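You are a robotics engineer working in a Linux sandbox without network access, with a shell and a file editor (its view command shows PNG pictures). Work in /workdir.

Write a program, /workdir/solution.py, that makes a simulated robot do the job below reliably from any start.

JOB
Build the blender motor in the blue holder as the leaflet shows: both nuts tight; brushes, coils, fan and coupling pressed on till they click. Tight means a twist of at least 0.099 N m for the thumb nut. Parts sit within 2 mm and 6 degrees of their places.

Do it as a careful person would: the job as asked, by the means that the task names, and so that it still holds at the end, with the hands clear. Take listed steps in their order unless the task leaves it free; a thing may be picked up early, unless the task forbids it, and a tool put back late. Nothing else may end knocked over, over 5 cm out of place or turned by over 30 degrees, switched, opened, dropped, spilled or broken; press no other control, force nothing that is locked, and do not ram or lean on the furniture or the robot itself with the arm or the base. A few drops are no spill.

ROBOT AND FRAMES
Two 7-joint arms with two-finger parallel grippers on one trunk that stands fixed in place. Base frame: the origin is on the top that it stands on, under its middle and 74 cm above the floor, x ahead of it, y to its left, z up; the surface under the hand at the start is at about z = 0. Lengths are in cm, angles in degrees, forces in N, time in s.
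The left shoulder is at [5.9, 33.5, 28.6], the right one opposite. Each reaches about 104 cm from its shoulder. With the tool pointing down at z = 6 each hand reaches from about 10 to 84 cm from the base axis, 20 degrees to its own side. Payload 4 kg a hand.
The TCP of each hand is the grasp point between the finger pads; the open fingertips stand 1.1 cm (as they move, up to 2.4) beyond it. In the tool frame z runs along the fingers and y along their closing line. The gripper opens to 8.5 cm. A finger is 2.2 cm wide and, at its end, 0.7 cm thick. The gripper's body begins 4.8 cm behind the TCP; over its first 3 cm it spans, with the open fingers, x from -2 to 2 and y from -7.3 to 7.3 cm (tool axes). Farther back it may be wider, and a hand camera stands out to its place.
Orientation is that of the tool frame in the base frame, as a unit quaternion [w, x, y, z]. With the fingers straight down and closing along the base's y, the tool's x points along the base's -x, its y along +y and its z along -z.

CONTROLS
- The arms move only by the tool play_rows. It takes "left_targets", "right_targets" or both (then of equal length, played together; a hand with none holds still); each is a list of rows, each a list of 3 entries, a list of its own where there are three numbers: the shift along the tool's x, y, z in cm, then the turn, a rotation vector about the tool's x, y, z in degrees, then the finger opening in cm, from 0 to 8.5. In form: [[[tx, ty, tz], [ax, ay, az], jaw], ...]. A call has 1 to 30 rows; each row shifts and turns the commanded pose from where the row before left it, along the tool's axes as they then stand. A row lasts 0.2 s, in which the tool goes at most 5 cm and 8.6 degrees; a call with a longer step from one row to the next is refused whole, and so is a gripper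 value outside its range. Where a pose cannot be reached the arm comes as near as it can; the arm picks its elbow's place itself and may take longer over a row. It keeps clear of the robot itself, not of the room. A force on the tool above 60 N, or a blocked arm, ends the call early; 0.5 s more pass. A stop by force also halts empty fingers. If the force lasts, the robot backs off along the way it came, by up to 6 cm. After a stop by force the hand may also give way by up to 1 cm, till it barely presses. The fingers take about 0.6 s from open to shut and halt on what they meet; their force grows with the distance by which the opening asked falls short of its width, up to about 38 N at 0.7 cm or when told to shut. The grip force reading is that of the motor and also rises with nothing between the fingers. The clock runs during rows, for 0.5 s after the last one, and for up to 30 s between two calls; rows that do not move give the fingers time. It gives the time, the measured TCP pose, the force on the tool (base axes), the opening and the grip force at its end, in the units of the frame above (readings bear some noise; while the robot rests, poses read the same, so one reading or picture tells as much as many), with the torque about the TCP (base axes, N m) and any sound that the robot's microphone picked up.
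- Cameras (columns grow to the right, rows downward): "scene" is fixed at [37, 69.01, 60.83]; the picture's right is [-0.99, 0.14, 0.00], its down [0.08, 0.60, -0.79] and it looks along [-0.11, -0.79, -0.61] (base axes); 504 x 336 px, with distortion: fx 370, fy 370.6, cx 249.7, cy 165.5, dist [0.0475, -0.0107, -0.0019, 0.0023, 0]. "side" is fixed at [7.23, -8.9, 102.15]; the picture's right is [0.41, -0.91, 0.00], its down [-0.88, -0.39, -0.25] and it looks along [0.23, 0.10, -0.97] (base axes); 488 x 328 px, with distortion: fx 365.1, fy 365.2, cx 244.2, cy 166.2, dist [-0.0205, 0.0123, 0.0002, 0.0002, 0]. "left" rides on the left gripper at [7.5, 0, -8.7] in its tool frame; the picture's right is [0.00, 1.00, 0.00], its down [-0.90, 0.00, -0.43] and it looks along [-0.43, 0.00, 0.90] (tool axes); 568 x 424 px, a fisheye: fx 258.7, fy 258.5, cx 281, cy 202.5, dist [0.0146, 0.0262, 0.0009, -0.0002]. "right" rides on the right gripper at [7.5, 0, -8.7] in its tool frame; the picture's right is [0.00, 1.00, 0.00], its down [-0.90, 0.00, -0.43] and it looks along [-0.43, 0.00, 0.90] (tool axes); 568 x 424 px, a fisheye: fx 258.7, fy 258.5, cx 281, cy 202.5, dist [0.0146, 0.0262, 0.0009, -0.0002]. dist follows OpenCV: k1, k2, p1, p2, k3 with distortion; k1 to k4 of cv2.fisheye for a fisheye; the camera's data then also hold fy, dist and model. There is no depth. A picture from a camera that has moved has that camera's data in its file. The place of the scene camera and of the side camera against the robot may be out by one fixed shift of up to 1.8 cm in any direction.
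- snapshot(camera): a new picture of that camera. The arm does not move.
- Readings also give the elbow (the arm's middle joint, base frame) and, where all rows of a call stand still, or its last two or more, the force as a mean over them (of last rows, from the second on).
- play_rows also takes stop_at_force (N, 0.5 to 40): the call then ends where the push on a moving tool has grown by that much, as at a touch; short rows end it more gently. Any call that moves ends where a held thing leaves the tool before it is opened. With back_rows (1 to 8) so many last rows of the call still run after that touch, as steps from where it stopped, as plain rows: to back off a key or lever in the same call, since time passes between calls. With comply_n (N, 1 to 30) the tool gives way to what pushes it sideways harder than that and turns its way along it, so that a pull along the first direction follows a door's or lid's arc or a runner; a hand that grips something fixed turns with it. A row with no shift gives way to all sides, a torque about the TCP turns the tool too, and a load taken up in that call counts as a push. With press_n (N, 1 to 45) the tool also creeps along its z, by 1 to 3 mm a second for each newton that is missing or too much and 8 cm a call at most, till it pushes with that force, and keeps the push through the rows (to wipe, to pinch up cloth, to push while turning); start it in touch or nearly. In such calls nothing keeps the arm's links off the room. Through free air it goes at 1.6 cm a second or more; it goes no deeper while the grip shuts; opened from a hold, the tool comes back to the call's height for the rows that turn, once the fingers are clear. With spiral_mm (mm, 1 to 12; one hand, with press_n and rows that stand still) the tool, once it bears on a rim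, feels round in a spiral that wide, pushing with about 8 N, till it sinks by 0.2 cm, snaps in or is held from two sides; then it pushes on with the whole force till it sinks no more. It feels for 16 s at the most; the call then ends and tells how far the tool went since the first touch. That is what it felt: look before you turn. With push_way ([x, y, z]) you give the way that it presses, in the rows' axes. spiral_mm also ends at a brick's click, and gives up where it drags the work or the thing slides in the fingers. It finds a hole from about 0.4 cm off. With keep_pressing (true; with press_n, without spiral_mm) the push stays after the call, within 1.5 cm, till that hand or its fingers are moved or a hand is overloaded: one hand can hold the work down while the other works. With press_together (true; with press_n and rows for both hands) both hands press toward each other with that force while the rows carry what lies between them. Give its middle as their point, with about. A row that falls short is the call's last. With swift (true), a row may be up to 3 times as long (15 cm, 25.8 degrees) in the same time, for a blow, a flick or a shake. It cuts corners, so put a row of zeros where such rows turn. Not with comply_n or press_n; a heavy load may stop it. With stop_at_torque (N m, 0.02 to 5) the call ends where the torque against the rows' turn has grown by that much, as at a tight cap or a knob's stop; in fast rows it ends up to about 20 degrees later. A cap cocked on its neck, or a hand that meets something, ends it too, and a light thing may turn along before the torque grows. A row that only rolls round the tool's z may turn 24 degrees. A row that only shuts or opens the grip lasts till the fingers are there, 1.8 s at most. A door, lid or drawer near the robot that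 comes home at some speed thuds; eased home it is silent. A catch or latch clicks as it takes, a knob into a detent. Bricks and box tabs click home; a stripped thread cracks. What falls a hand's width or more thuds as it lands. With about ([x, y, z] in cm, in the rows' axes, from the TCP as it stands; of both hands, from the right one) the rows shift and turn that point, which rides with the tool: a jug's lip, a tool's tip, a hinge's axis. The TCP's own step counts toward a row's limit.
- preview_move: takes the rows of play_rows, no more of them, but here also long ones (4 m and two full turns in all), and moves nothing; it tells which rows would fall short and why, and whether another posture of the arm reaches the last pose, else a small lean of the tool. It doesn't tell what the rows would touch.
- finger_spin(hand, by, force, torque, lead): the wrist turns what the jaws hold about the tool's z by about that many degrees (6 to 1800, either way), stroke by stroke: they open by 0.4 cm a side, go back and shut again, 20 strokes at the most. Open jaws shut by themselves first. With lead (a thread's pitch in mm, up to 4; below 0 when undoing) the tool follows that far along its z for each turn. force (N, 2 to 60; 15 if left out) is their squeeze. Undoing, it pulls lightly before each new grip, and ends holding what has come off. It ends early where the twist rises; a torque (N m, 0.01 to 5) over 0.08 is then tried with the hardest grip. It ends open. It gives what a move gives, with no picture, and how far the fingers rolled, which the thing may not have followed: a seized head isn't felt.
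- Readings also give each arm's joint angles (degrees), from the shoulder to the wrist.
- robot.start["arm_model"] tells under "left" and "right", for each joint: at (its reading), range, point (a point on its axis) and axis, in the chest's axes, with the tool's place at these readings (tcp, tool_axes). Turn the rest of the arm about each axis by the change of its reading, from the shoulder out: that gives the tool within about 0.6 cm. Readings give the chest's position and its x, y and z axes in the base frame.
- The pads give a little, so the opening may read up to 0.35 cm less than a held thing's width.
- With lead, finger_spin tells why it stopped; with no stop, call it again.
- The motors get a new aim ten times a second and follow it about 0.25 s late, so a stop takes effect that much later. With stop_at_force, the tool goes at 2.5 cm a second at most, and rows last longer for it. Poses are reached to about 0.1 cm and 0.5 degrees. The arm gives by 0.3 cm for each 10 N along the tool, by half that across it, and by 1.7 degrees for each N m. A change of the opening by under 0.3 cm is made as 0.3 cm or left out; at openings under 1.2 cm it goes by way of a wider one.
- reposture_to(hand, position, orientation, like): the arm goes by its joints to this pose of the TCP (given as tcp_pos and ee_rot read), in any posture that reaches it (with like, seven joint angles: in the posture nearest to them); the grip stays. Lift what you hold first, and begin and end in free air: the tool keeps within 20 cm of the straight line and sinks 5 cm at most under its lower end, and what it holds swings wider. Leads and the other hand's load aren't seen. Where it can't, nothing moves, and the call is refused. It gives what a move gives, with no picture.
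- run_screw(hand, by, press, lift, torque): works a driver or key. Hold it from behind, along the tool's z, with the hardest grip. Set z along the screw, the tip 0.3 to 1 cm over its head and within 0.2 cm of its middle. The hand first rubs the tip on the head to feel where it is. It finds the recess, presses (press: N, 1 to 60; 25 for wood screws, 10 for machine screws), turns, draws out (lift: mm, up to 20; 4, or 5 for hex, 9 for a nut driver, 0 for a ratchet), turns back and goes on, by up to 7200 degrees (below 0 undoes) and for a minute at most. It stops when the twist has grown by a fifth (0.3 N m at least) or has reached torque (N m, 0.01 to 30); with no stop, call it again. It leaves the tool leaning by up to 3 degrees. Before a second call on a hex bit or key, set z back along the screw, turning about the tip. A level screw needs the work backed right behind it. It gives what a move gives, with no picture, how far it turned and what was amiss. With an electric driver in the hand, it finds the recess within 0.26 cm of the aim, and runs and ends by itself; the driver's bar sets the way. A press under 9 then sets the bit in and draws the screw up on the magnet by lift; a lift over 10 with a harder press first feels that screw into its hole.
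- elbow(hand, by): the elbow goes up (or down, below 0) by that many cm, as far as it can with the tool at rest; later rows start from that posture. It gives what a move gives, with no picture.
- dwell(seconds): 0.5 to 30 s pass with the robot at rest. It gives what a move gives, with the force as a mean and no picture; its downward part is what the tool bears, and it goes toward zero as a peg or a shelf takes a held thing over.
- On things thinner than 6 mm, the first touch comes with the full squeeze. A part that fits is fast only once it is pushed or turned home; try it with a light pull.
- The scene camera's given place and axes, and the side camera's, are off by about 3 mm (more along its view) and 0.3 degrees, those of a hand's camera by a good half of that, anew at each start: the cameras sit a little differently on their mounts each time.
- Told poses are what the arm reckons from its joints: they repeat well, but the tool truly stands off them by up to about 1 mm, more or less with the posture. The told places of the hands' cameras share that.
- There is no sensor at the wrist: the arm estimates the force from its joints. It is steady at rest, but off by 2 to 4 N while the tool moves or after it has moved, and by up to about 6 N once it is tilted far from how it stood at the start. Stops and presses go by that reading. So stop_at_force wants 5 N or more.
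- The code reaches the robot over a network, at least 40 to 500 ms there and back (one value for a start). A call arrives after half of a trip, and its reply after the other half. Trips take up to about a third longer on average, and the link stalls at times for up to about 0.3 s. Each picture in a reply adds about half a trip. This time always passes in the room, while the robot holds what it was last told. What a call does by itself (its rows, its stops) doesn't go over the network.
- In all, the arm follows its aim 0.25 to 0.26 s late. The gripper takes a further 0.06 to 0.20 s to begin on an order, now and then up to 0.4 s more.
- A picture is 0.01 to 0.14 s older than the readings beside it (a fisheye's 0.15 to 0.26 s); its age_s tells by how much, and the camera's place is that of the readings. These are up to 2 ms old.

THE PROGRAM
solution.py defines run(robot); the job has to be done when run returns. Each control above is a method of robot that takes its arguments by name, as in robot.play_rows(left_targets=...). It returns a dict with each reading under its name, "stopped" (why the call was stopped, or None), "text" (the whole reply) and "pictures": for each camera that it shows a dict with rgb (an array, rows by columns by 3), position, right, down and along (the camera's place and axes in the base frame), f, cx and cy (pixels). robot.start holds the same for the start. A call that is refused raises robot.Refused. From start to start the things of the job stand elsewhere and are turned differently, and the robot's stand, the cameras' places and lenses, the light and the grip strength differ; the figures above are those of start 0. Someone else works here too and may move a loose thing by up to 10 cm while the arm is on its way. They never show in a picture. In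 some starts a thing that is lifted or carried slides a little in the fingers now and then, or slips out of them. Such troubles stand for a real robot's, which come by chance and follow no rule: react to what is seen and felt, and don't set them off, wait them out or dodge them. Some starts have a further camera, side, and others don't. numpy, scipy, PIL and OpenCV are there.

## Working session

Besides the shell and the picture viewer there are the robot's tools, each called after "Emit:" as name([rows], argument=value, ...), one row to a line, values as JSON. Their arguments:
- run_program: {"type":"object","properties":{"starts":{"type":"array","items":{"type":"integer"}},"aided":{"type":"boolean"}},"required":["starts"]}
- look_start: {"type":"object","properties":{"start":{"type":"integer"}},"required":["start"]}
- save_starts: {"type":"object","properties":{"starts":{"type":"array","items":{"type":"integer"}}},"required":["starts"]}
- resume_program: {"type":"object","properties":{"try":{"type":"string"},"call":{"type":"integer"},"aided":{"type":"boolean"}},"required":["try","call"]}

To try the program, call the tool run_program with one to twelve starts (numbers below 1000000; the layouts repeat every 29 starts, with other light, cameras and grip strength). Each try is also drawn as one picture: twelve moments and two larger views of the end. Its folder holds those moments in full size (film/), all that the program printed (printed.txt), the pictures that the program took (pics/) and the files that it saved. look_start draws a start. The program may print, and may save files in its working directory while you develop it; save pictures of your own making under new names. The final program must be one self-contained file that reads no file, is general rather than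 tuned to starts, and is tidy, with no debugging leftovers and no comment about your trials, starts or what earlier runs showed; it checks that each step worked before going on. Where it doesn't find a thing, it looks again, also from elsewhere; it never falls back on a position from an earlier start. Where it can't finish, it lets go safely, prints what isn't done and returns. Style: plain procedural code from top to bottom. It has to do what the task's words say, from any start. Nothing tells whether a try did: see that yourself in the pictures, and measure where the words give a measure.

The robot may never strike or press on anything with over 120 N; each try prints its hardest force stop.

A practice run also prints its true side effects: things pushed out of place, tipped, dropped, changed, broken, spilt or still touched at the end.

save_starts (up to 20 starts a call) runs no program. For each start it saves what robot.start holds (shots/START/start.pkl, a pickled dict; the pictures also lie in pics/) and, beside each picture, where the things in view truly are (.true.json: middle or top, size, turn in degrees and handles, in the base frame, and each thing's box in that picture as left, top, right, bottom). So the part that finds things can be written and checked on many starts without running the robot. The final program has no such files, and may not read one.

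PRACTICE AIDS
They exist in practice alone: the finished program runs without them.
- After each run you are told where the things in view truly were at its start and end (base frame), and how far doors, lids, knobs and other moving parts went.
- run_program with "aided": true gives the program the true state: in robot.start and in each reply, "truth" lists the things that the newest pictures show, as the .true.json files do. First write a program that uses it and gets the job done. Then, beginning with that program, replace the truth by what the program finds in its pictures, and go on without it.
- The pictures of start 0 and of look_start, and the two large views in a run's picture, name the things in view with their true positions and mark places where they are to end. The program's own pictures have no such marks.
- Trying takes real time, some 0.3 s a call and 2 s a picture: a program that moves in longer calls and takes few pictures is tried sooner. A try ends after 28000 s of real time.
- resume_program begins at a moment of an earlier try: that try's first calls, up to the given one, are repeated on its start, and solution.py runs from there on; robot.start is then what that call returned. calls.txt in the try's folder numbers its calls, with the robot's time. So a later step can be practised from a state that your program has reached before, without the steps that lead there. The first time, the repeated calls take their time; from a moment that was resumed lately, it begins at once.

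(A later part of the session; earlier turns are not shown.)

View /tmp/side0.png

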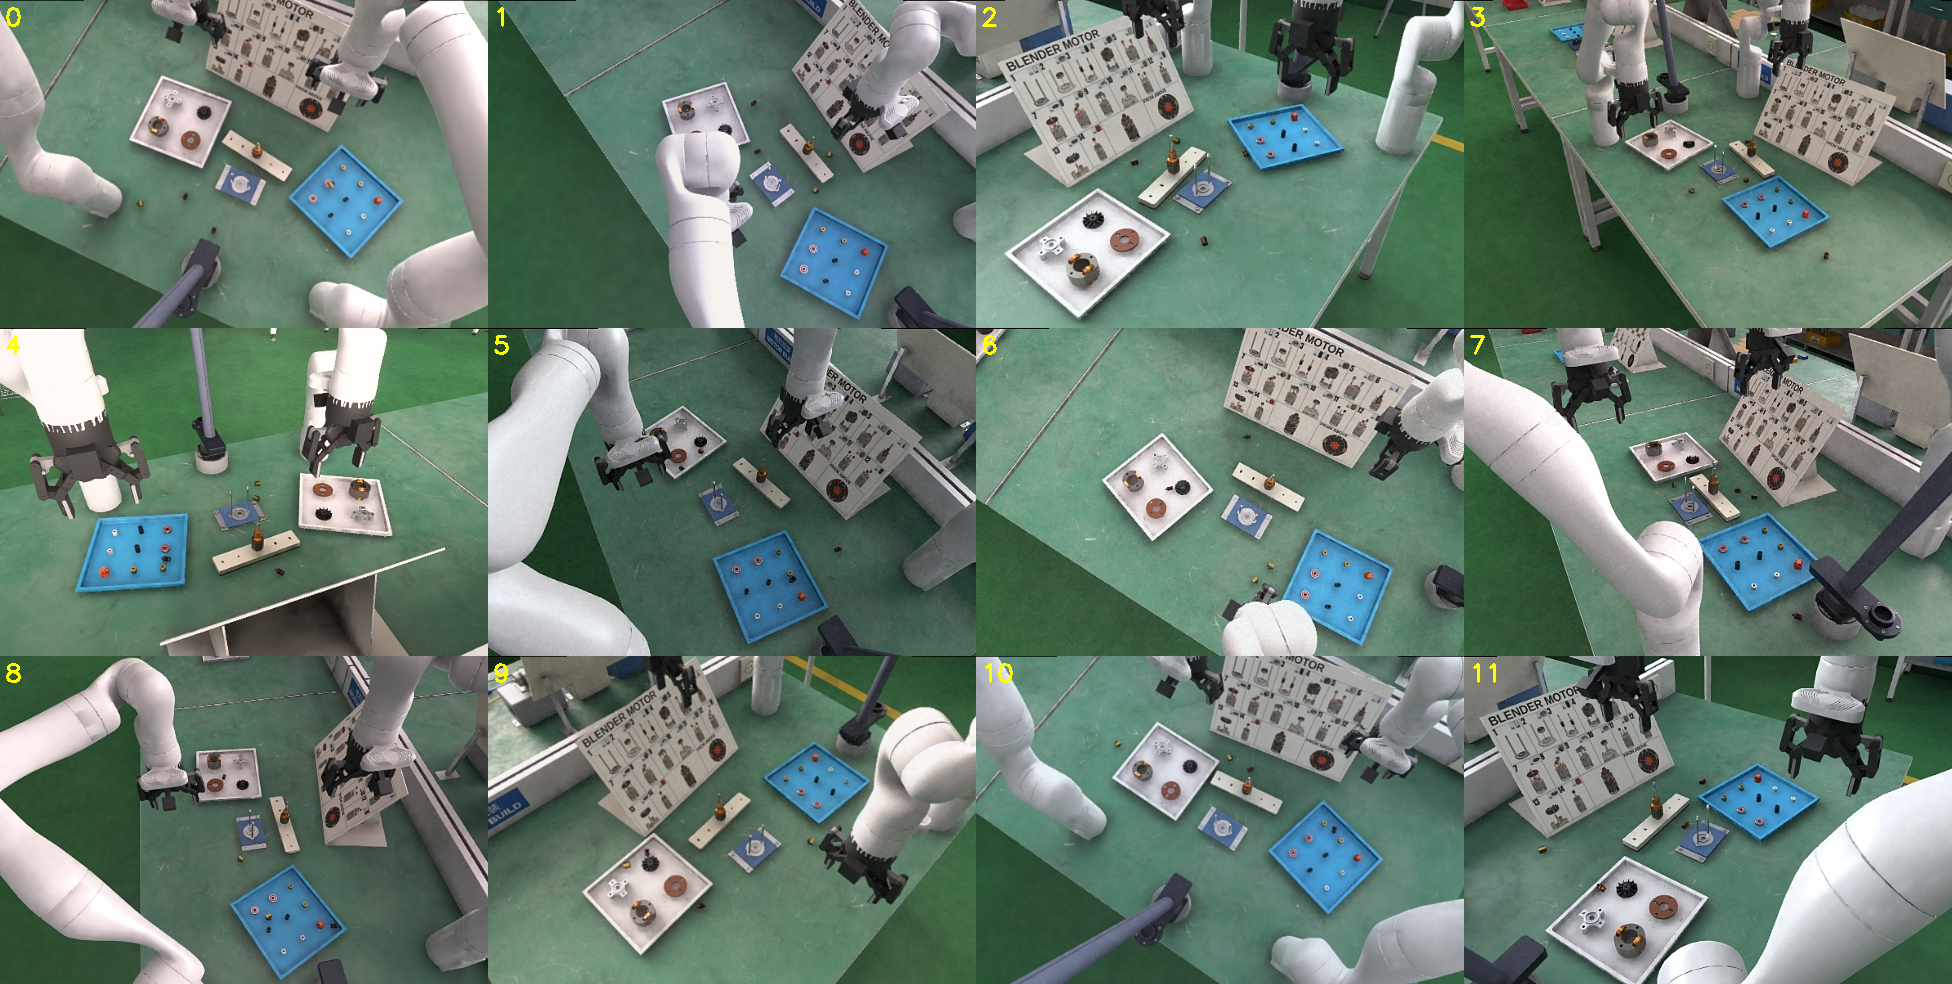

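View /tmp/side1.png

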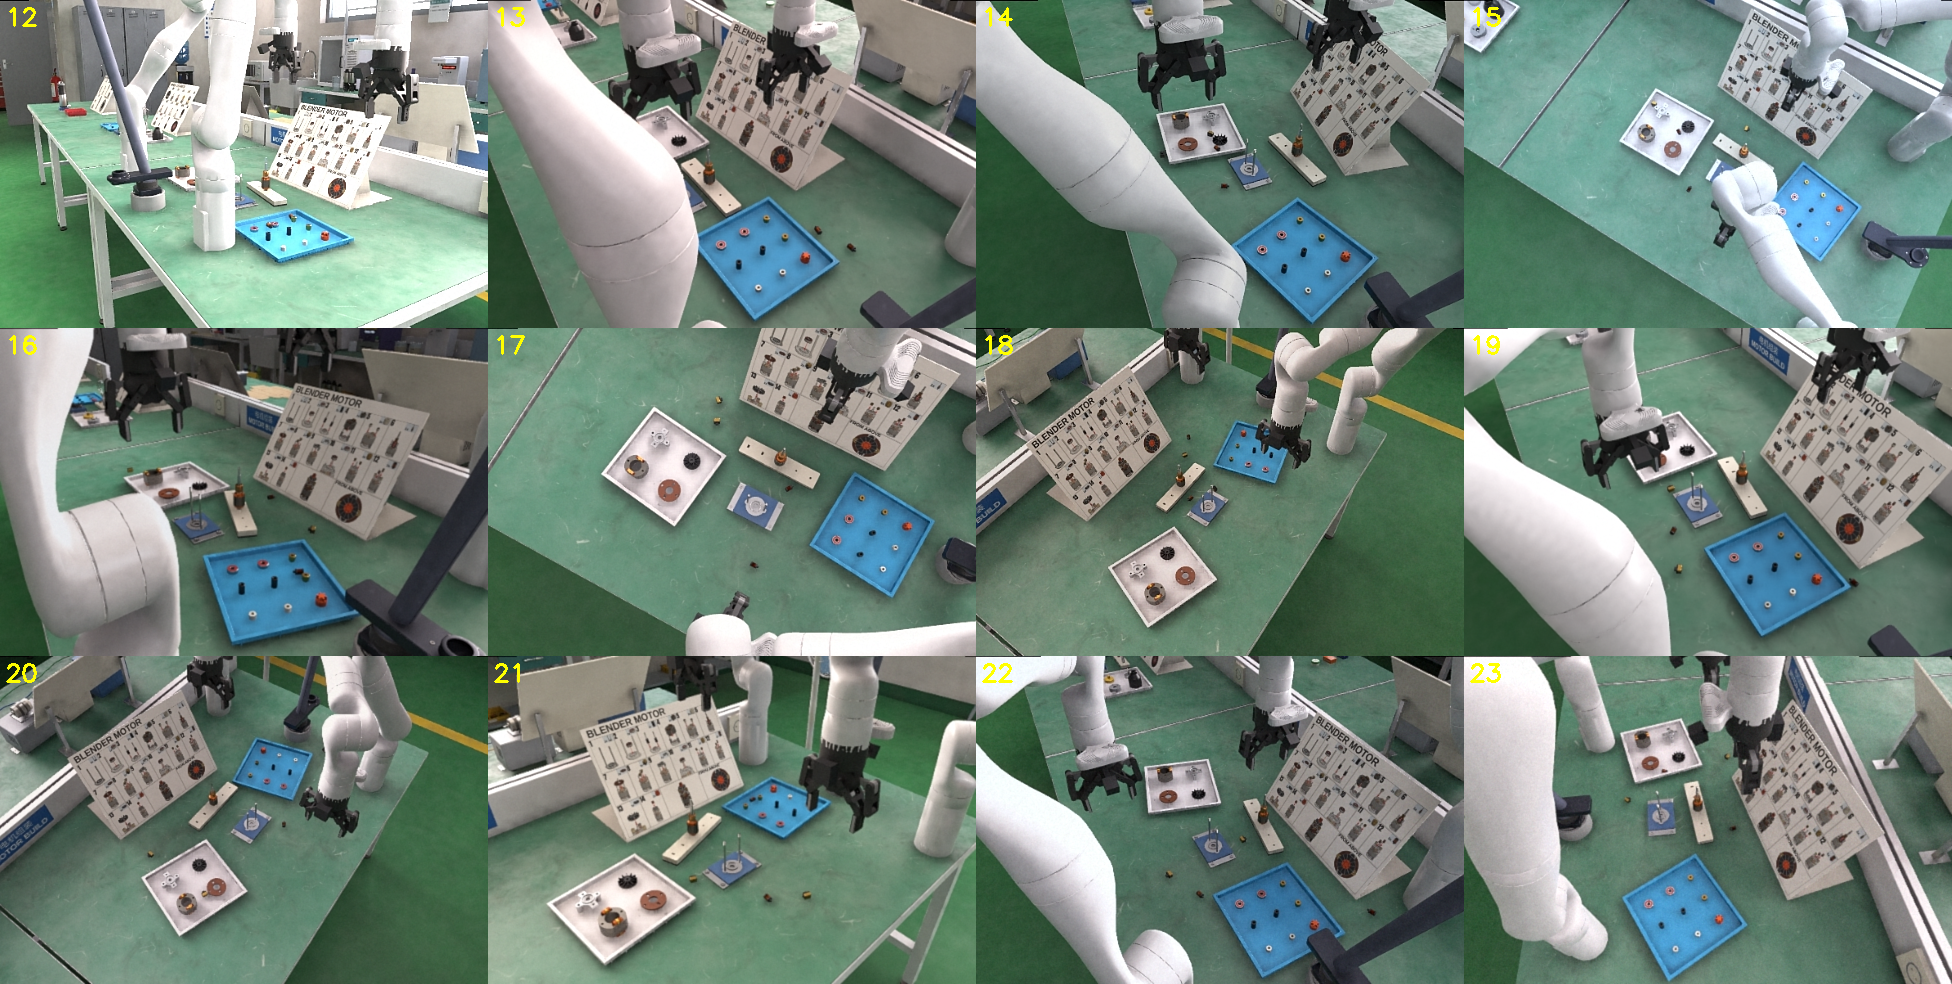

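View /tmp/side2.png

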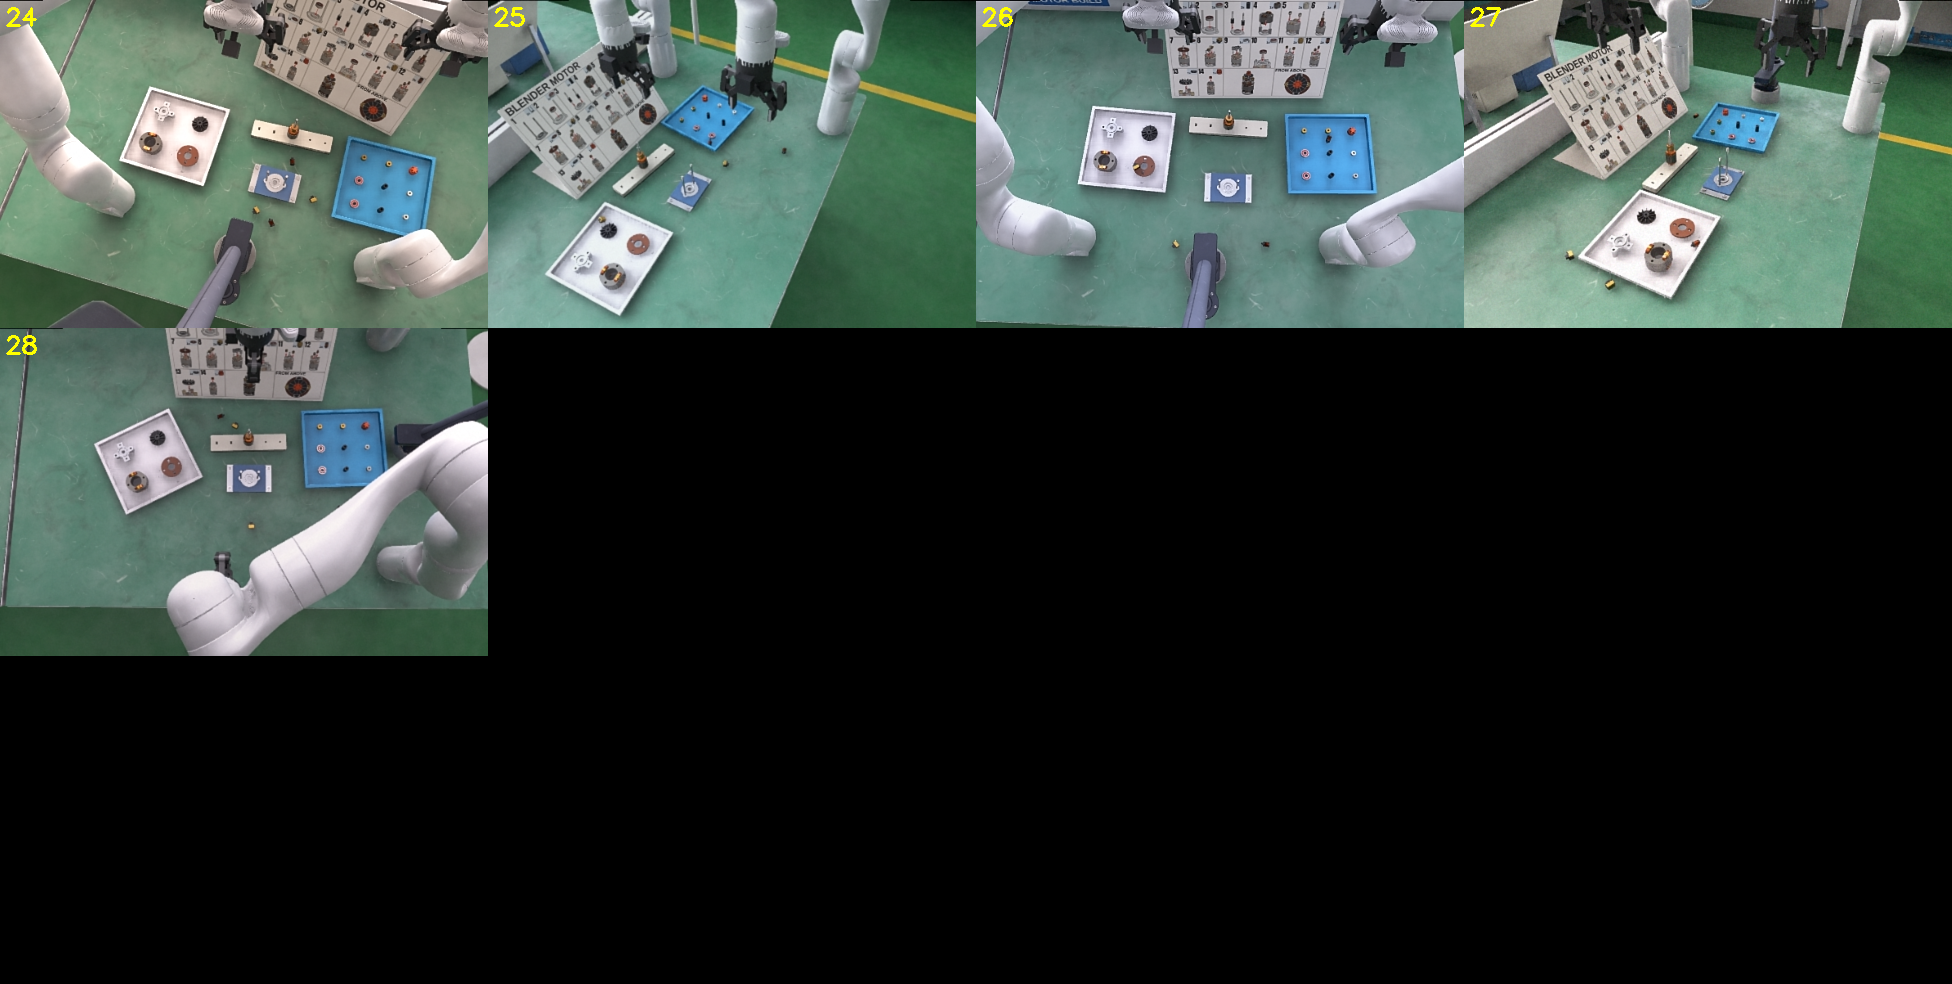

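```bash
cd /workdir; python3 -c "
import pickle,json,glob
import numpy as np, cv2
for s in range(29):
    th={}
    for f in glob.glob(f'shots/{s}/pics/*.true.json'):
        for t in json.load(open(f))['things']:
            th[(t['name'],tuple(t.get('centre',[])))]=t
    r=[t for t in th.values() if t['name']=='wound rotor'][0]
    b=[t for t in th.values() if t['name']=='bridge bracket']
    n=[t for t in th.values() if t['name']=='short spacer']
    print('==',s,len(th),'rotor',r['centre'][:2],r['yaw'],'bridge',[(x['centre'][:2],x['yaw']) for x in b],'ssp',[(x['centre'][:2],x['yaw']) for x in n], set(t['name'] for t in th.values())-{'wound rotor','bridge bracket','short spacer','long spacer','shaft bearing','thumb nut','wound stator','brush plate','carbon brush','choke coil'})
    print('     ', ' | '.join(f\"{th[k]['name'][:3]} {th[k]['centre']} y{th[k]['yaw']:.0f} t{th[k]['tilt']} {th[k]['foot_top_z']}\" for k in sorted(th) if th[k]['name'] in ('carbon brush','choke coil')))
"
```

```text
== 0 16 rotor [34.5, -0.9] -100.0 bridge [([40.2, 28.7], -88.0)] ssp [([24.7, -32.1], -112.0), ([30.4, -34.4], -112.0)] set()
      car [8.8, 23.5, 0.6] y125 t90 [0.0, 1.2] | car [35.2, -23.4, 1.8] y-96 t90 [1.2, 2.4] | cho [10.3, 1.5, 0.6] y-176 t90 [0.0, 1.2] | cho [15.9, 12.8, 0.6] y3 t90 [0.0, 1.2]
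== 1 16 rotor [51.2, -9.5] 177.0 bridge [([82.1, 2.3], 162.0)] ssp [([13.7, 8.6], -157.0), ([16.2, 2.9], -157.0)] set()
      car [40.3, -4.1, 0.6] y-163 t90 [0.0, 1.2] | car [46.2, -15.3, 0.6] y-144 t90 [0.0, 1.2] | cho [60.7, 1.6, 0.6] y-99 t90 [0.0, 1.2] | cho [74.8, -7.9, 0.6] y101 t90 [0.0, 1.2]
== 2 16 rotor [50.6, -3.1] -174.0 bridge [([81.1, -7.5], 180.0)] ssp [([19.3, 17.6], 147.0), ([16.0, 12.4], 147.0)] set()
      car [39.6, -12.0, 0.6] y180 t90 [0.0, 1.2] | car [52.4, -14.3, 0.6] y64 t90 [0.0, 1.2] | cho [33.4, 5.3, 0.6] y-44 t90 [-0.2, 1.3] | cho [61.2, 14.3, 0.6] y-130 t90 [0.0, 1.2]
== 3 16 rotor [46.0, 2.7] -3.0 bridge [([16.7, -12.0], 12.0)] ssp [([76.3, -13.8], -2.0), ([76.5, -7.6], -2.0)] set()
      car [48.9, -22.8, 0.6] y102 t90 [0.0, 1.2] | car [54.1, -5.4, 0.6] y26 t90 [0.0, 1.2] | cho [36.8, 8.7, 0.6] y62 t90 [0.0, 1.2] | cho [91.0, -7.8, 0.6] y-54 t90 [0.0, 1.2]
== 4 16 rotor [38.8, -0.6] -86.0 bridge [([37.4, 29.7], -118.0)] ssp [([20.4, -31.5], -106.0), ([26.4, -33.2], -106.0)] set()
      car [14.3, 9.5, 0.6] y175 t90 [0.0, 1.2] | car [20.4, 6.8, 0.6] y123 t90 [0.0, 1.2] | cho [33.2, -21.2, 1.0] y151 t90 [0.2, 1.7] | cho [45.6, 2.1, 0.6] y-148 t90 [0.0, 1.2]
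== 5 16 rotor [50.4, -9.8] -167.0 bridge [([84.1, 1.7], -165.0)] ssp [([16.9, 11.4], 174.0), ([16.3, 5.2], 174.0)] set()
      car [66.8, 9.3, 1.2] y105 t180 [0.4, 2.0] | car [70.4, 1.0, 1.0] y96 t90 [0.4, 1.6] | cho [20.4, -1.3, 1.0] y10 t90 [0.2, 1.7] | cho [21.5, -17.4, 0.6] y-100 t90 [0.0, 1.2]
== 6 16 rotor [54.1, -0.4] -180.0 bridge [([84.4, 8.8], 162.0)] ssp [([18.3, 19.6], -177.0), ([18.7, 13.4], -177.0)] set()
      car [42.8, 18.6, 0.6] y90 t90 [0.0, 1.2] | car [44.3, 23.8, 0.6] y162 t90 [0.0, 1.2] | cho [66.9, -10.8, 0.6] y41 t90 [0.0, 1.2] | cho [77.9, 14.3, 1.0] y134 t90 [0.2, 1.7]
== 7 16 rotor [45.8, 2.0] -179.0 bridge [([76.4, -2.0], 180.0)] ssp [([14.0, 10.2], -180.0), ([14.0, 4.0], -180.0)] set()
      car [40.3, -8.3, 0.6] y141 t90 [0.0, 1.2] | car [45.2, -5.9, 0.6] y155 t90 [0.0, 1.2] | cho [3.8, 6.6, 0.6] y34 t90 [0.0, 1.2] | cho [56.6, 9.3, 0.6] y152 t90 [0.0, 1.2]
== 8 16 rotor [51.1, -0.9] -179.0 bridge [([79.6, 8.4], 174.0)] ssp [([12.9, 8.3], -156.0), ([15.4, 2.6], -156.0)] set()
      car [22.3, 10.2, 1.0] y-160 t90 [0.4, 1.6] | car [41.1, 15.0, 0.6] y125 t90 [0.0, 1.2] | cho [17.0, -6.8, 1.0] y-9 t90 [0.2, 1.7] | cho [73.8, 15.3, 1.0] y-114 t90 [0.2, 1.7]
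== 9 16 rotor [50.6, -7.7] -174.0 bridge [([82.5, -9.9], -176.0)] ssp [([14.1, 8.0], 177.0), ([13.8, 1.8], 177.0)] set()
      car [37.6, 13.6, 0.6] y-72 t90 [0.0, 1.2] | car [77.1, -14.4, 1.0] y-110 t90 [0.4, 1.6] | cho [70.7, 6.9, 0.6] y68 t90 [-0.1, 1.3] | cho [71.3, -13.5, 1.0] y149 t90 [0.2, 1.7]
== 10 16 rotor [37.5, 0.0] -84.0 bridge [([35.9, 28.4], -91.0)] ssp [([26.3, -32.8], -105.0), ([32.2, -34.4], -105.0)] set()
      car [29.9, 41.1, 0.6] y77 t90 [0.0, 1.2] | car [44.6, 9.9, 0.6] y-29 t90 [0.0, 1.2] | cho [41.6, -26.8, 1.0] y110 t90 [0.2, 1.7] | cho [44.8, 2.7, 0.6] y-32 t90 [0.0, 1.2]
== 11 16 rotor [49.7, 7.9] -2.0 bridge [([19.1, 0.8], -1.0)] ssp [([74.8, -17.3], -16.0), ([76.5, -11.3], -16.0)] set()
      car [28.1, 25.1, 0.6] y63 t90 [0.0, 1.2] | car [69.8, 7.4, 0.6] y-95 t90 [0.0, 1.2] | cho [26.2, 5.2, 1.4] y-105 t121 [0.3, 2.6] | cho [52.3, 1.5, 0.6] y-1 t90 [0.0, 1.2]
== 12 16 rotor [35.9, -9.3] -98.0 bridge [([29.9, 22.9], -88.0)] ssp [([17.3, -45.3], -91.0), ([23.5, -45.4], -91.0)] set()
      car [12.7, 25.7, 0.8] y168 t180 [0.0, 1.6] | car [39.5, 23.8, 0.6] y-17 t90 [0.0, 1.2] | cho [22.0, -32.6, 1.0] y179 t90 [0.2, 1.7] | cho [30.7, -30.2, 1.0] y161 t90 [0.2, 1.7]
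== 13 16 rotor [53.8, 2.3] 180.0 bridge [([84.4, -0.5], -179.0)] ssp [([24.0, 10.2], -180.0), ([24.0, 4.0], -180.0)] set()
      car [49.2, 13.3, 1.2] y143 t90 [0.6, 1.8] | car [62.5, 21.4, 0.6] y75 t90 [0.0, 1.2] | cho [20.3, -12.4, 0.6] y-179 t90 [0.0, 1.2] | cho [28.3, -10.0, 0.6] y-13 t90 [0.0, 1.2]
== 14 16 rotor [49.4, -8.8] -173.0 bridge [([74.6, 6.5], 174.0)] ssp [([13.3, 9.0], -161.0), ([15.3, 3.1], -161.0)] set()
      car [64.8, 24.9, 0.8] y77 t180 [0.0, 1.6] | car [67.8, 9.4, 1.0] y107 t90 [0.4, 1.6] | cho [47.0, 13.2, 0.6] y-114 t90 [0.0, 1.2] | cho [61.0, 9.7, 1.0] y-74 t90 [0.2, 1.7]
== 15 16 rotor [49.4, -3.7] 175.0 bridge [([80.1, -3.5], -180.0)] ssp [([17.1, 8.1], 170.0), ([16.0, 2.0], 170.0)] set()
      car [52.8, -12.8, 0.6] y-171 t90 [0.0, 1.2] | car [84.1, -4.3, 1.0] y82 t90 [0.4, 1.6] | cho [58.7, 14.3, 0.6] y-87 t90 [0.0, 1.2] | cho [71.6, -0.2, 1.0] y-123 t90 [0.2, 1.7]
== 16 16 rotor [50.1, -6.7] 158.0 bridge [([79.1, -4.9], -177.0)] ssp [([18.6, 10.4], 164.0), ([16.9, 4.5], 164.0)] set()
      car [34.5, -16.4, 0.6] y41 t90 [0.0, 1.2] | car [92.0, 7.2, 0.6] y-7 t90 [0.0, 1.2] | cho [23.6, -3.4, 1.0] y149 t90 [0.2, 1.7] | cho [52.9, -18.7, 0.6] y-99 t90 [0.0, 1.2]
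== 17 16 rotor [49.8, -2.7] 179.0 bridge [([79.6, 5.7], 172.0)] ssp [([15.6, 9.6], 174.0), ([15.0, 3.5], 174.0)] set()
      car [69.0, -5.3, 0.6] y121 t90 [0.0, 1.2] | car [71.3, -11.1, 0.6] y-133 t90 [0.0, 1.2] | cho [43.7, 23.1, 0.6] y179 t90 [0.0, 1.2] | cho [44.5, 1.8, 0.6] y-123 t90 [0.0, 1.2]
== 18 16 rotor [53.8, -1.7] -180.0 bridge [([84.8, 6.6], 162.0)] ssp [([18.8, 14.1], -166.0), ([20.3, 8.1], -166.0)] set()
      car [41.6, -9.6, 0.6] y-117 t90 [0.0, 1.2] | car [47.8, 7.5, 0.8] y157 t180 [0.0, 1.6] | cho [34.3, -13.4, 0.6] y43 t90 [0.0, 1.2] | cho [55.6, 3.3, 0.6] y-7 t90 [0.0, 1.2]
== 19 16 rotor [55.1, -2.6] 173.0 bridge [([84.5, 3.3], -179.0)] ssp [([24.0, 10.2], -180.0), ([24.0, 4.0], -180.0)] set()
      car [40.5, 22.2, 0.6] y58 t90 [0.0, 1.2] | car [63.3, 13.4, 0.6] y1 t90 [0.0, 1.2] | cho [20.0, -8.9, 0.6] y9 t90 [0.0, 1.2] | cho [50.6, 18.5, 0.6] y-50 t90 [0.0, 1.2]
== 20 16 rotor [46.1, -4.5] 179.0 bridge [([75.8, 2.2], 161.0)] ssp [([13.0, 7.1], -167.0), ([14.4, 1.1], -167.0)] set()
      car [72.4, -9.2, 0.6] y-7 t90 [0.0, 1.2] | car [73.1, 12.7, 1.0] y-90 t90 [0.4, 1.6] | cho [2.3, 13.2, 0.6] y67 t90 [0.0, 1.2] | cho [38.7, 18.4, 0.6] y-149 t90 [0.0, 1.2]
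== 21 16 rotor [49.6, -10.3] -162.0 bridge [([80.8, -7.0], -176.0)] ssp [([15.7, -0.4], -175.0), ([16.2, -6.6], -175.0)] set()
      car [44.0, 22.6, 0.6] y-111 t90 [0.0, 1.2] | car [59.2, 1.6, 0.6] y-114 t90 [0.0, 1.2] | cho [25.2, -13.1, 1.0] y90 t90 [0.2, 1.7] | cho [50.9, 17.8, 0.6] y80 t90 [0.0, 1.2]
== 22 16 rotor [45.8, -11.1] 170.0 bridge [([76.5, -3.1], 164.0)] ssp [([12.4, 7.2], -179.0), ([12.5, 1.0], -179.0)] set()
      car [41.6, 19.5, 0.6] y100 t90 [0.0, 1.2] | car [43.8, -3.8, 0.6] y-89 t90 [0.0, 1.2] | cho [9.6, -19.7, 0.6] y23 t90 [0.0, 1.2] | cho [32.3, 14.7, 0.6] y-164 t90 [0.0, 1.2]
== 23 16 rotor [35.9, 0.2] -84.0 bridge [([29.7, 32.4], -77.0)] ssp [([26.7, -37.7], -63.0), ([32.2, -34.8], -63.0)] set()
      car [15.4, 7.3, 0.6] y39 t90 [0.0, 1.2] | car [47.6, 21.1, 0.6] y144 t90 [0.0, 1.2] | cho [27.2, 16.8, 1.0] y64 t90 [0.2, 1.7] | cho [45.1, -6.5, 0.6] y-169 t90 [0.0, 1.2]
== 24 16 rotor [33.2, -6.3] -88.0 bridge [([31.0, 28.2], -92.0)] ssp [([20.0, -38.6], -90.0), ([26.2, -38.6], -90.0)] set()
      car [11.8, -2.0, 0.6] y138 t90 [0.0, 1.2] | car [18.6, -15.3, 0.6] y35 t90 [0.0, 1.2] | cho [10.1, -6.5, 0.6] y37 t90 [0.0, 1.2] | cho [26.9, -8.0, 0.6] y14 t90 [0.0, 1.2]
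== 25 16 rotor [49.7, -10.7] 169.0 bridge [([80.9, -7.0], -179.0)] ssp [([15.7, 2.0], 173.0), ([15.0, -4.2], 173.0)] set()
      car [36.8, 9.8, 0.6] y106 t90 [0.0, 1.2] | car [69.4, -10.6, 1.2] y-109 t43 [0.0, 2.4] | cho [24.1, 23.5, 0.6] y15 t90 [0.0, 1.2] | cho [31.8, 1.4, 1.0] y108 t90 [0.1, 1.8]
== 26 16 rotor [36.6, -4.6] -92.0 bridge [([35.2, 26.7], -94.0)] ssp [([24.2, -38.5], -88.0), ([30.4, -38.3], -88.0)] set()
      car [4.9, 8.0, 0.6] y131 t90 [0.0, 1.2] | car [24.8, 19.3, 2.1] y121 t90 [1.5, 2.7] | cho [5.8, -14.8, 0.6] y81 t90 [0.0, 1.2] | cho [34.1, -31.7, 1.0] y-113 t90 [0.2, 1.7]
== 27 16 rotor [50.8, -9.8] 176.0 bridge [([79.5, -6.0], 180.0)] ssp [([16.6, 4.3], -175.0), ([17.2, -1.8], -175.0)] set()
      car [86.1, -14.5, 0.6] y-31 t90 [0.0, 1.2] | car [88.0, -2.7, 0.6] y-112 t90 [0.0, 1.2] | cho [22.9, -16.3, 0.6] y166 t90 [0.0, 1.2] | cho [72.2, 8.1, 1.0] y55 t90 [0.2, 1.7]
== 28 16 rotor [45.3, 0.0] -178.0 bridge [([79.7, 3.1], -153.0)] ssp [([11.8, 7.2], -178.0), ([12.0, 1.0], -178.0)] set()
      car [44.4, 22.9, 0.6] y-87 t90 [0.0, 1.2] | car [48.9, -5.3, 0.6] y-119 t90 [0.0, 1.2] | cho [19.7, 18.3, 0.6] y151 t90 [0.0, 1.2] | cho [53.1, -8.0, 0.6] y-162 t90 [0.0, 1.2]
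```

Emit:
look_start(start=26)

```text
clock: 0.0
left_tcp_pos: [45.03, 9.06, 30.11]
left_ee_rot: [0.0, 0.0, 1.0, 0.0]
left_ft_force: [0.0, 0.0, 0.0]
left_ft_torque: [0.0, 0.0, 0.0]
left_gripper_width: 8.53
left_finger_force: 0.1
left_joint angles: [14.1, 23.3, -26.2, 80.8, 10.3, 78.2, 139.5]
left_elbow: [21.99, 29.59, 67.3]
right_tcp_pos: [43.5, -32.59, 30.61]
right_ee_rot: [0.001, 0.0, 1.0, 0.0]
right_ft_force: [0.0, 0.0, 0.0]
right_ft_torque: [0.0, 0.0, 0.0]
right_gripper_width: 8.53
right_finger_force: 0.0
right_joint angles: [122.3, -39.0, 82.2, 97.4, 38.7, 89.0, 137.1]
right_elbow: [20.8, -54.39, 61.71]
chest position: [-0.0, -0.0, 28.58]
chest axes: [[1.0, 0.0004, 0.0], [-0.0004, 1.0, 0.0], [0.0, 0.0, 1.0]]
pictures: runs/003_start26/pics/000_scene.png, runs/003_start26/pics/000_right.png, runs/003_start26/pics/000_left.png, runs/003_start26/pics/000_side.png
```

```bash
cd /workdir; python3 - <<'E'
import cv2,numpy as np
ims=[cv2.imread(f'runs/003_start26/pics/000_{c}.png') for c in ['scene','side','left','right']]
ims=[cv2.resize(i,(960,int(i.shape[0]*960/i.shape[1])),interpolation=cv2.INTER_CUBIC) for i in ims]
def pad(i,h): return np.vstack([i,np.zeros((h-i.shape[0],960,3),np.uint8)])
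cv2.imwrite('/tmp/a.png',np.vstack([np.hstack([pad(i,660) for i in ims[:2]]),np.hstack([pad(i,720) for i in ims[2:]])]))
E
```

```text
(no output)
```

View /tmp/a.png

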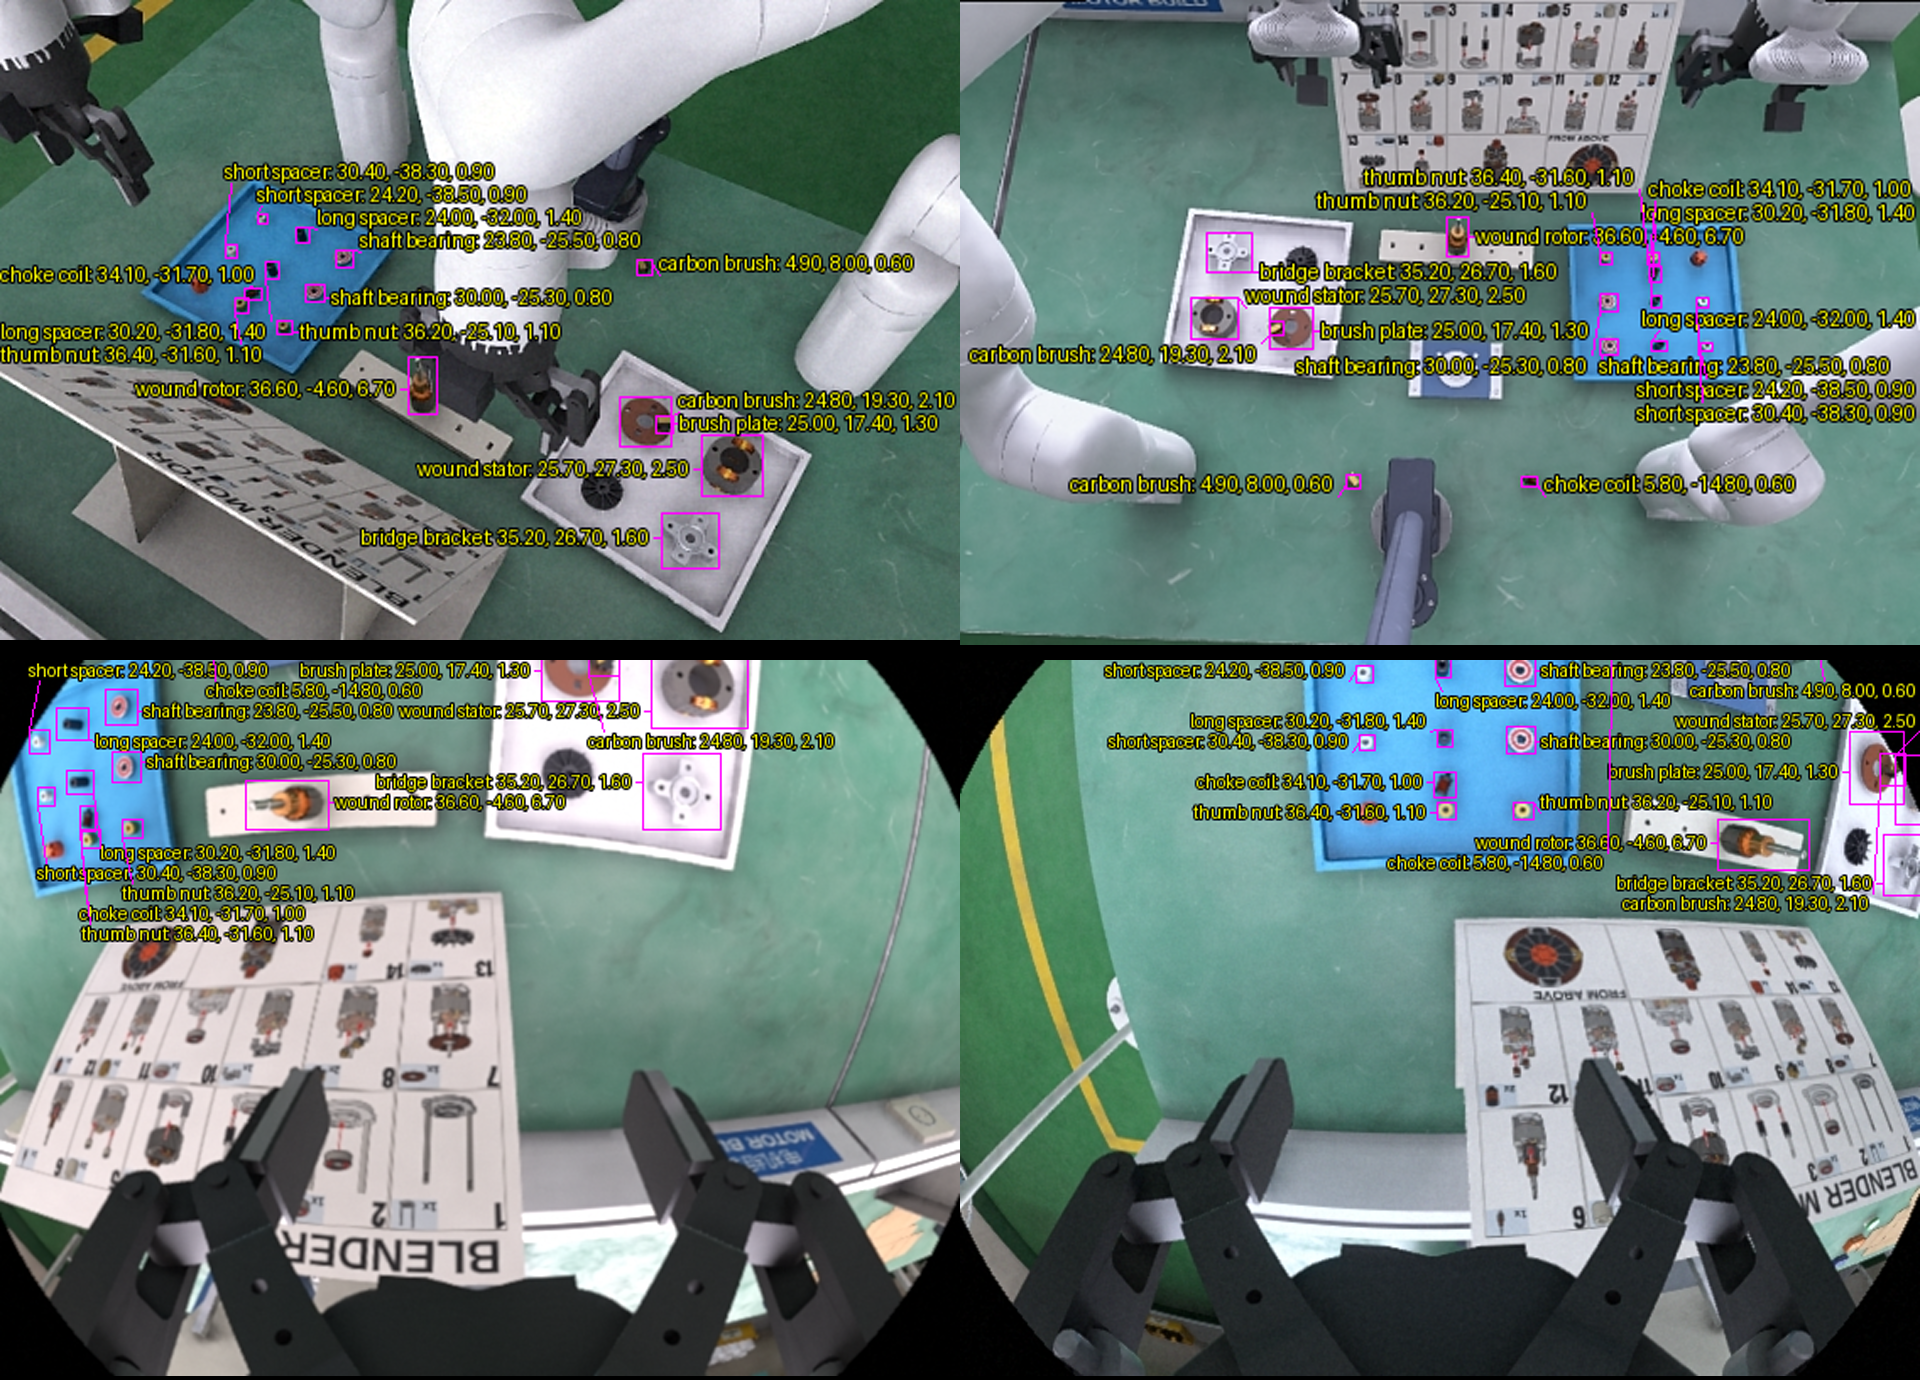

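```bash
mkdir -p /workdir/dev; cd /workdir/dev; cat > lib0.py <<'E'
import numpy as np, cv2, time, pickle
from scipy.spatial.transform import Rotation as Rot

def quat_R(q):
    return Rot.from_quat([q[1], q[2], q[3], q[0]]).as_matrix()

def R_quat(R):
    q = Rot.from_matrix(R).as_quat()
    return [float(q[3]), float(q[0]), float(q[1]), float(q[2])]

def rot(axis, deg):
    a = np.array(axis, float)
    return Rot.from_rotvec(a / np.linalg.norm(a) * np.radians(deg)).as_matrix()

DOWN = np.diag([-1., 1., -1.])
def down(yaw):
    return rot([0, 0, 1], yaw) @ DOWN

def rays(cam, uv):
    uv = np.asarray(uv, float).reshape(-1, 1, 2)
    K = np.array([[cam['f'], 0, cam['cx']], [0, cam['fy'], cam['cy']], [0, 0, 1.]])
    D = np.array(cam['dist'], float)
    n = (cv2.fisheye.undistortPoints(uv, K, D) if cam['model'] == 'fisheye' else cv2.undistortPoints(uv, K, D)).reshape(-1, 2)
    d = n[:, :1] * np.array(cam['right']) + n[:, 1:] * np.array(cam['down']) + np.array(cam['along'])
    return d / np.linalg.norm(d, axis=1, keepdims=True)

def on_plane(cam, uv, z):
    d = rays(cam, uv); p = np.array(cam['position'])
    return p + d * ((z - p[2]) / d[:, 2:3])

def project(cam, P):
    P = np.asarray(P, float)
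    Q = (P - np.array(cam['position'])) @ np.array([cam['right'], cam['down'], cam['along']]).T
    x, y, z = Q[..., 0], Q[..., 1], Q[..., 2]
    k = cam['dist']
    if cam['model'] == 'fisheye':
        r = np.hypot(x, y) + 1e-12
        t = np.arctan2(r, z); t2 = t * t
        s = t * (1 + t2 * (k[0] + t2 * (k[1] + t2 * (k[2] + t2 * k[3])))) / r
        u, v = x * s, y * s
    else:
        z = np.maximum(z, 1e-3)
        x, y = x / z, y / z
        r2 = np.minimum(x * x + y * y, 2.0)
        s = 1 + r2 * (k[0] + r2 * (k[1] + r2 * k[4]))
        u = x * s + 2 * k[2] * x * y + k[3] * (r2 + 2 * x * x)
        v = y * s + k[2] * (r2 + 2 * y * y) + 2 * k[3] * x * y
    return np.stack([cam['f'] * u + cam['cx'], cam['fy'] * v + cam['cy']], -1)

S = {}
def pose(hand):
    r = S['r']
    return np.array(r[hand + '_tcp_pos']), quat_R(r[hand + '_ee_rot'])

def rows_to(p0, R0, p1, R1, jaw, step=4.5, turn=8.0):
    w = Rot.from_matrix(R0.T @ R1).as_rotvec()
    n = max(1, int(np.ceil(max(np.linalg.norm(p1 - p0) / step, np.degrees(np.linalg.norm(w)) / turn))))
    rows = []
    for i in range(n):
        R = R0 @ Rot.from_rotvec(w * i / n).as_matrix()
        rows.append([(R.T @ (p1 - p0) / n).tolist(), np.degrees(w / n).tolist(), jaw])
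    return rows

def move(robot, hand, p, R, jaw, step=4.5, **kw):
    p0, R0 = pose(hand)
    rows = rows_to(p0, R0, np.array(p, float), R, jaw, step)
    for i in range(0, len(rows), 30):
        S['r'] = robot.play_rows(**{hand + '_targets': rows[i:i + 30]}, **kw)
        if S['r']['stopped']:
            print('stopped', S['r']['stopped']); break
    p2, R2 = pose(hand)
    print('move', hand, np.round(p, 2), 'err', np.round(p2 - p, 2), np.round(np.degrees(Rot.from_matrix(R2 @ R.T).as_rotvec()), 1), S['r'][hand + '_joint angles'], 't', S['r']['clock'], list(S['r'].get('pictures', {})))
    return S['r']

CAM_T = np.array([7.5, 0, -8.7])
CAM_R = rot([0, 1, 0], -25.45) @ np.array([[0, -1, 0], [1, 0, 0], [0, 0, 1.]])
E
python3 - <<'E'
from lib0 import *
s=pickle.load(open('../shots/26/start.pkl','rb'))
print(CAM_R.T)
c=s['pictures']['side']
print(on_plane(c,[[196,98],[351,98]],0.3))
print(on_plane(c,[[229,171],[275,171],[229,202],[275,202]],0.5))
def tri(*a):
    A=np.zeros((3,3));b=np.zeros(3)
    for c,uv in a:
        d=rays(c,uv)[0];M=np.eye(3)-np.outer(d,d);A+=M;b+=M@c['position']
    return np.linalg.solve(A,b)
P=s['pictures']
print(tri((P['scene'],[416/1.905,622/1.905]),(P['left'],[522/1.69,(1280-660)/1.69])))
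print(tri((P['scene'],[512/1.905,548/1.905]),(P['left'],[500/1.69,(893-660)/1.69])))
E
```

```text
[[ 0.          1.          0.        ]
 [-0.90296063  0.         -0.42972328]
 [-0.42972328  0.          0.90296063]]
[[ 45.15795093  12.35962412   0.3       ]
 [ 46.44511525 -31.41258861   0.3       ]]
[[ 24.1749428    2.21183726   0.5       ]
 [ 24.5309909  -10.10198647   0.5       ]
 [ 15.80580899   1.88892427   0.5       ]
 [ 16.15430303 -10.1774633    0.5       ]]
[59.16717435 12.0381898  26.92134924]
[44.34050638 11.79842978  2.29105969]
```

```bash
cd /workdir/dev; cat > ex1.py <<'E'
def run(robot):
    import os
    print(os.getcwd(), [a for a in dir(robot) if not a.startswith('__')])
    S['r'] = robot.start
    print(robot.start.get('truth'))
    shots = []
    def snap(h, tag):
        r = robot.snapshot(camera=h)
        shots.append((tag, r['pictures'][h], pose(h)))
        return r
    up = np.array([0.5, 0, 0.866]); n = np.array([-0.866, 0, 0.5])
    b = np.array([44.0, 0, 1.0])
    move(robot, 'right', [35, -45, 32], down(0), 8.5)
    print(S['r']['text'])
    R = rot([0, 1, 0], -45) @ DOWN
    move(robot, 'left', [38, 9, 32], R, 8.5)
    for k, (v, dist) in enumerate([(22.5, 13), (14, 13), (8, 16)]):
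        ys = [8.5, 1.5, -5.5, -12.5, -19.5, -26.5]
        for y in (ys if k != 1 else ys[::-1]):
            c = b + up * v + n * dist + [0, y, 0] + up * (0 if k < 2 else 2.5)
            p = c - R @ CAM_T
            print('clear', (p - b) @ n)
            move(robot, 'left', p, R, 8.5)
            r = snap('left', 'leaf')
    print(r['text'], r.keys())
    pickle.dump(shots, open('shots.pkl', 'wb'))
E
cat lib0.py ex1.py > ../solution.py
```

```text
(no output)
```

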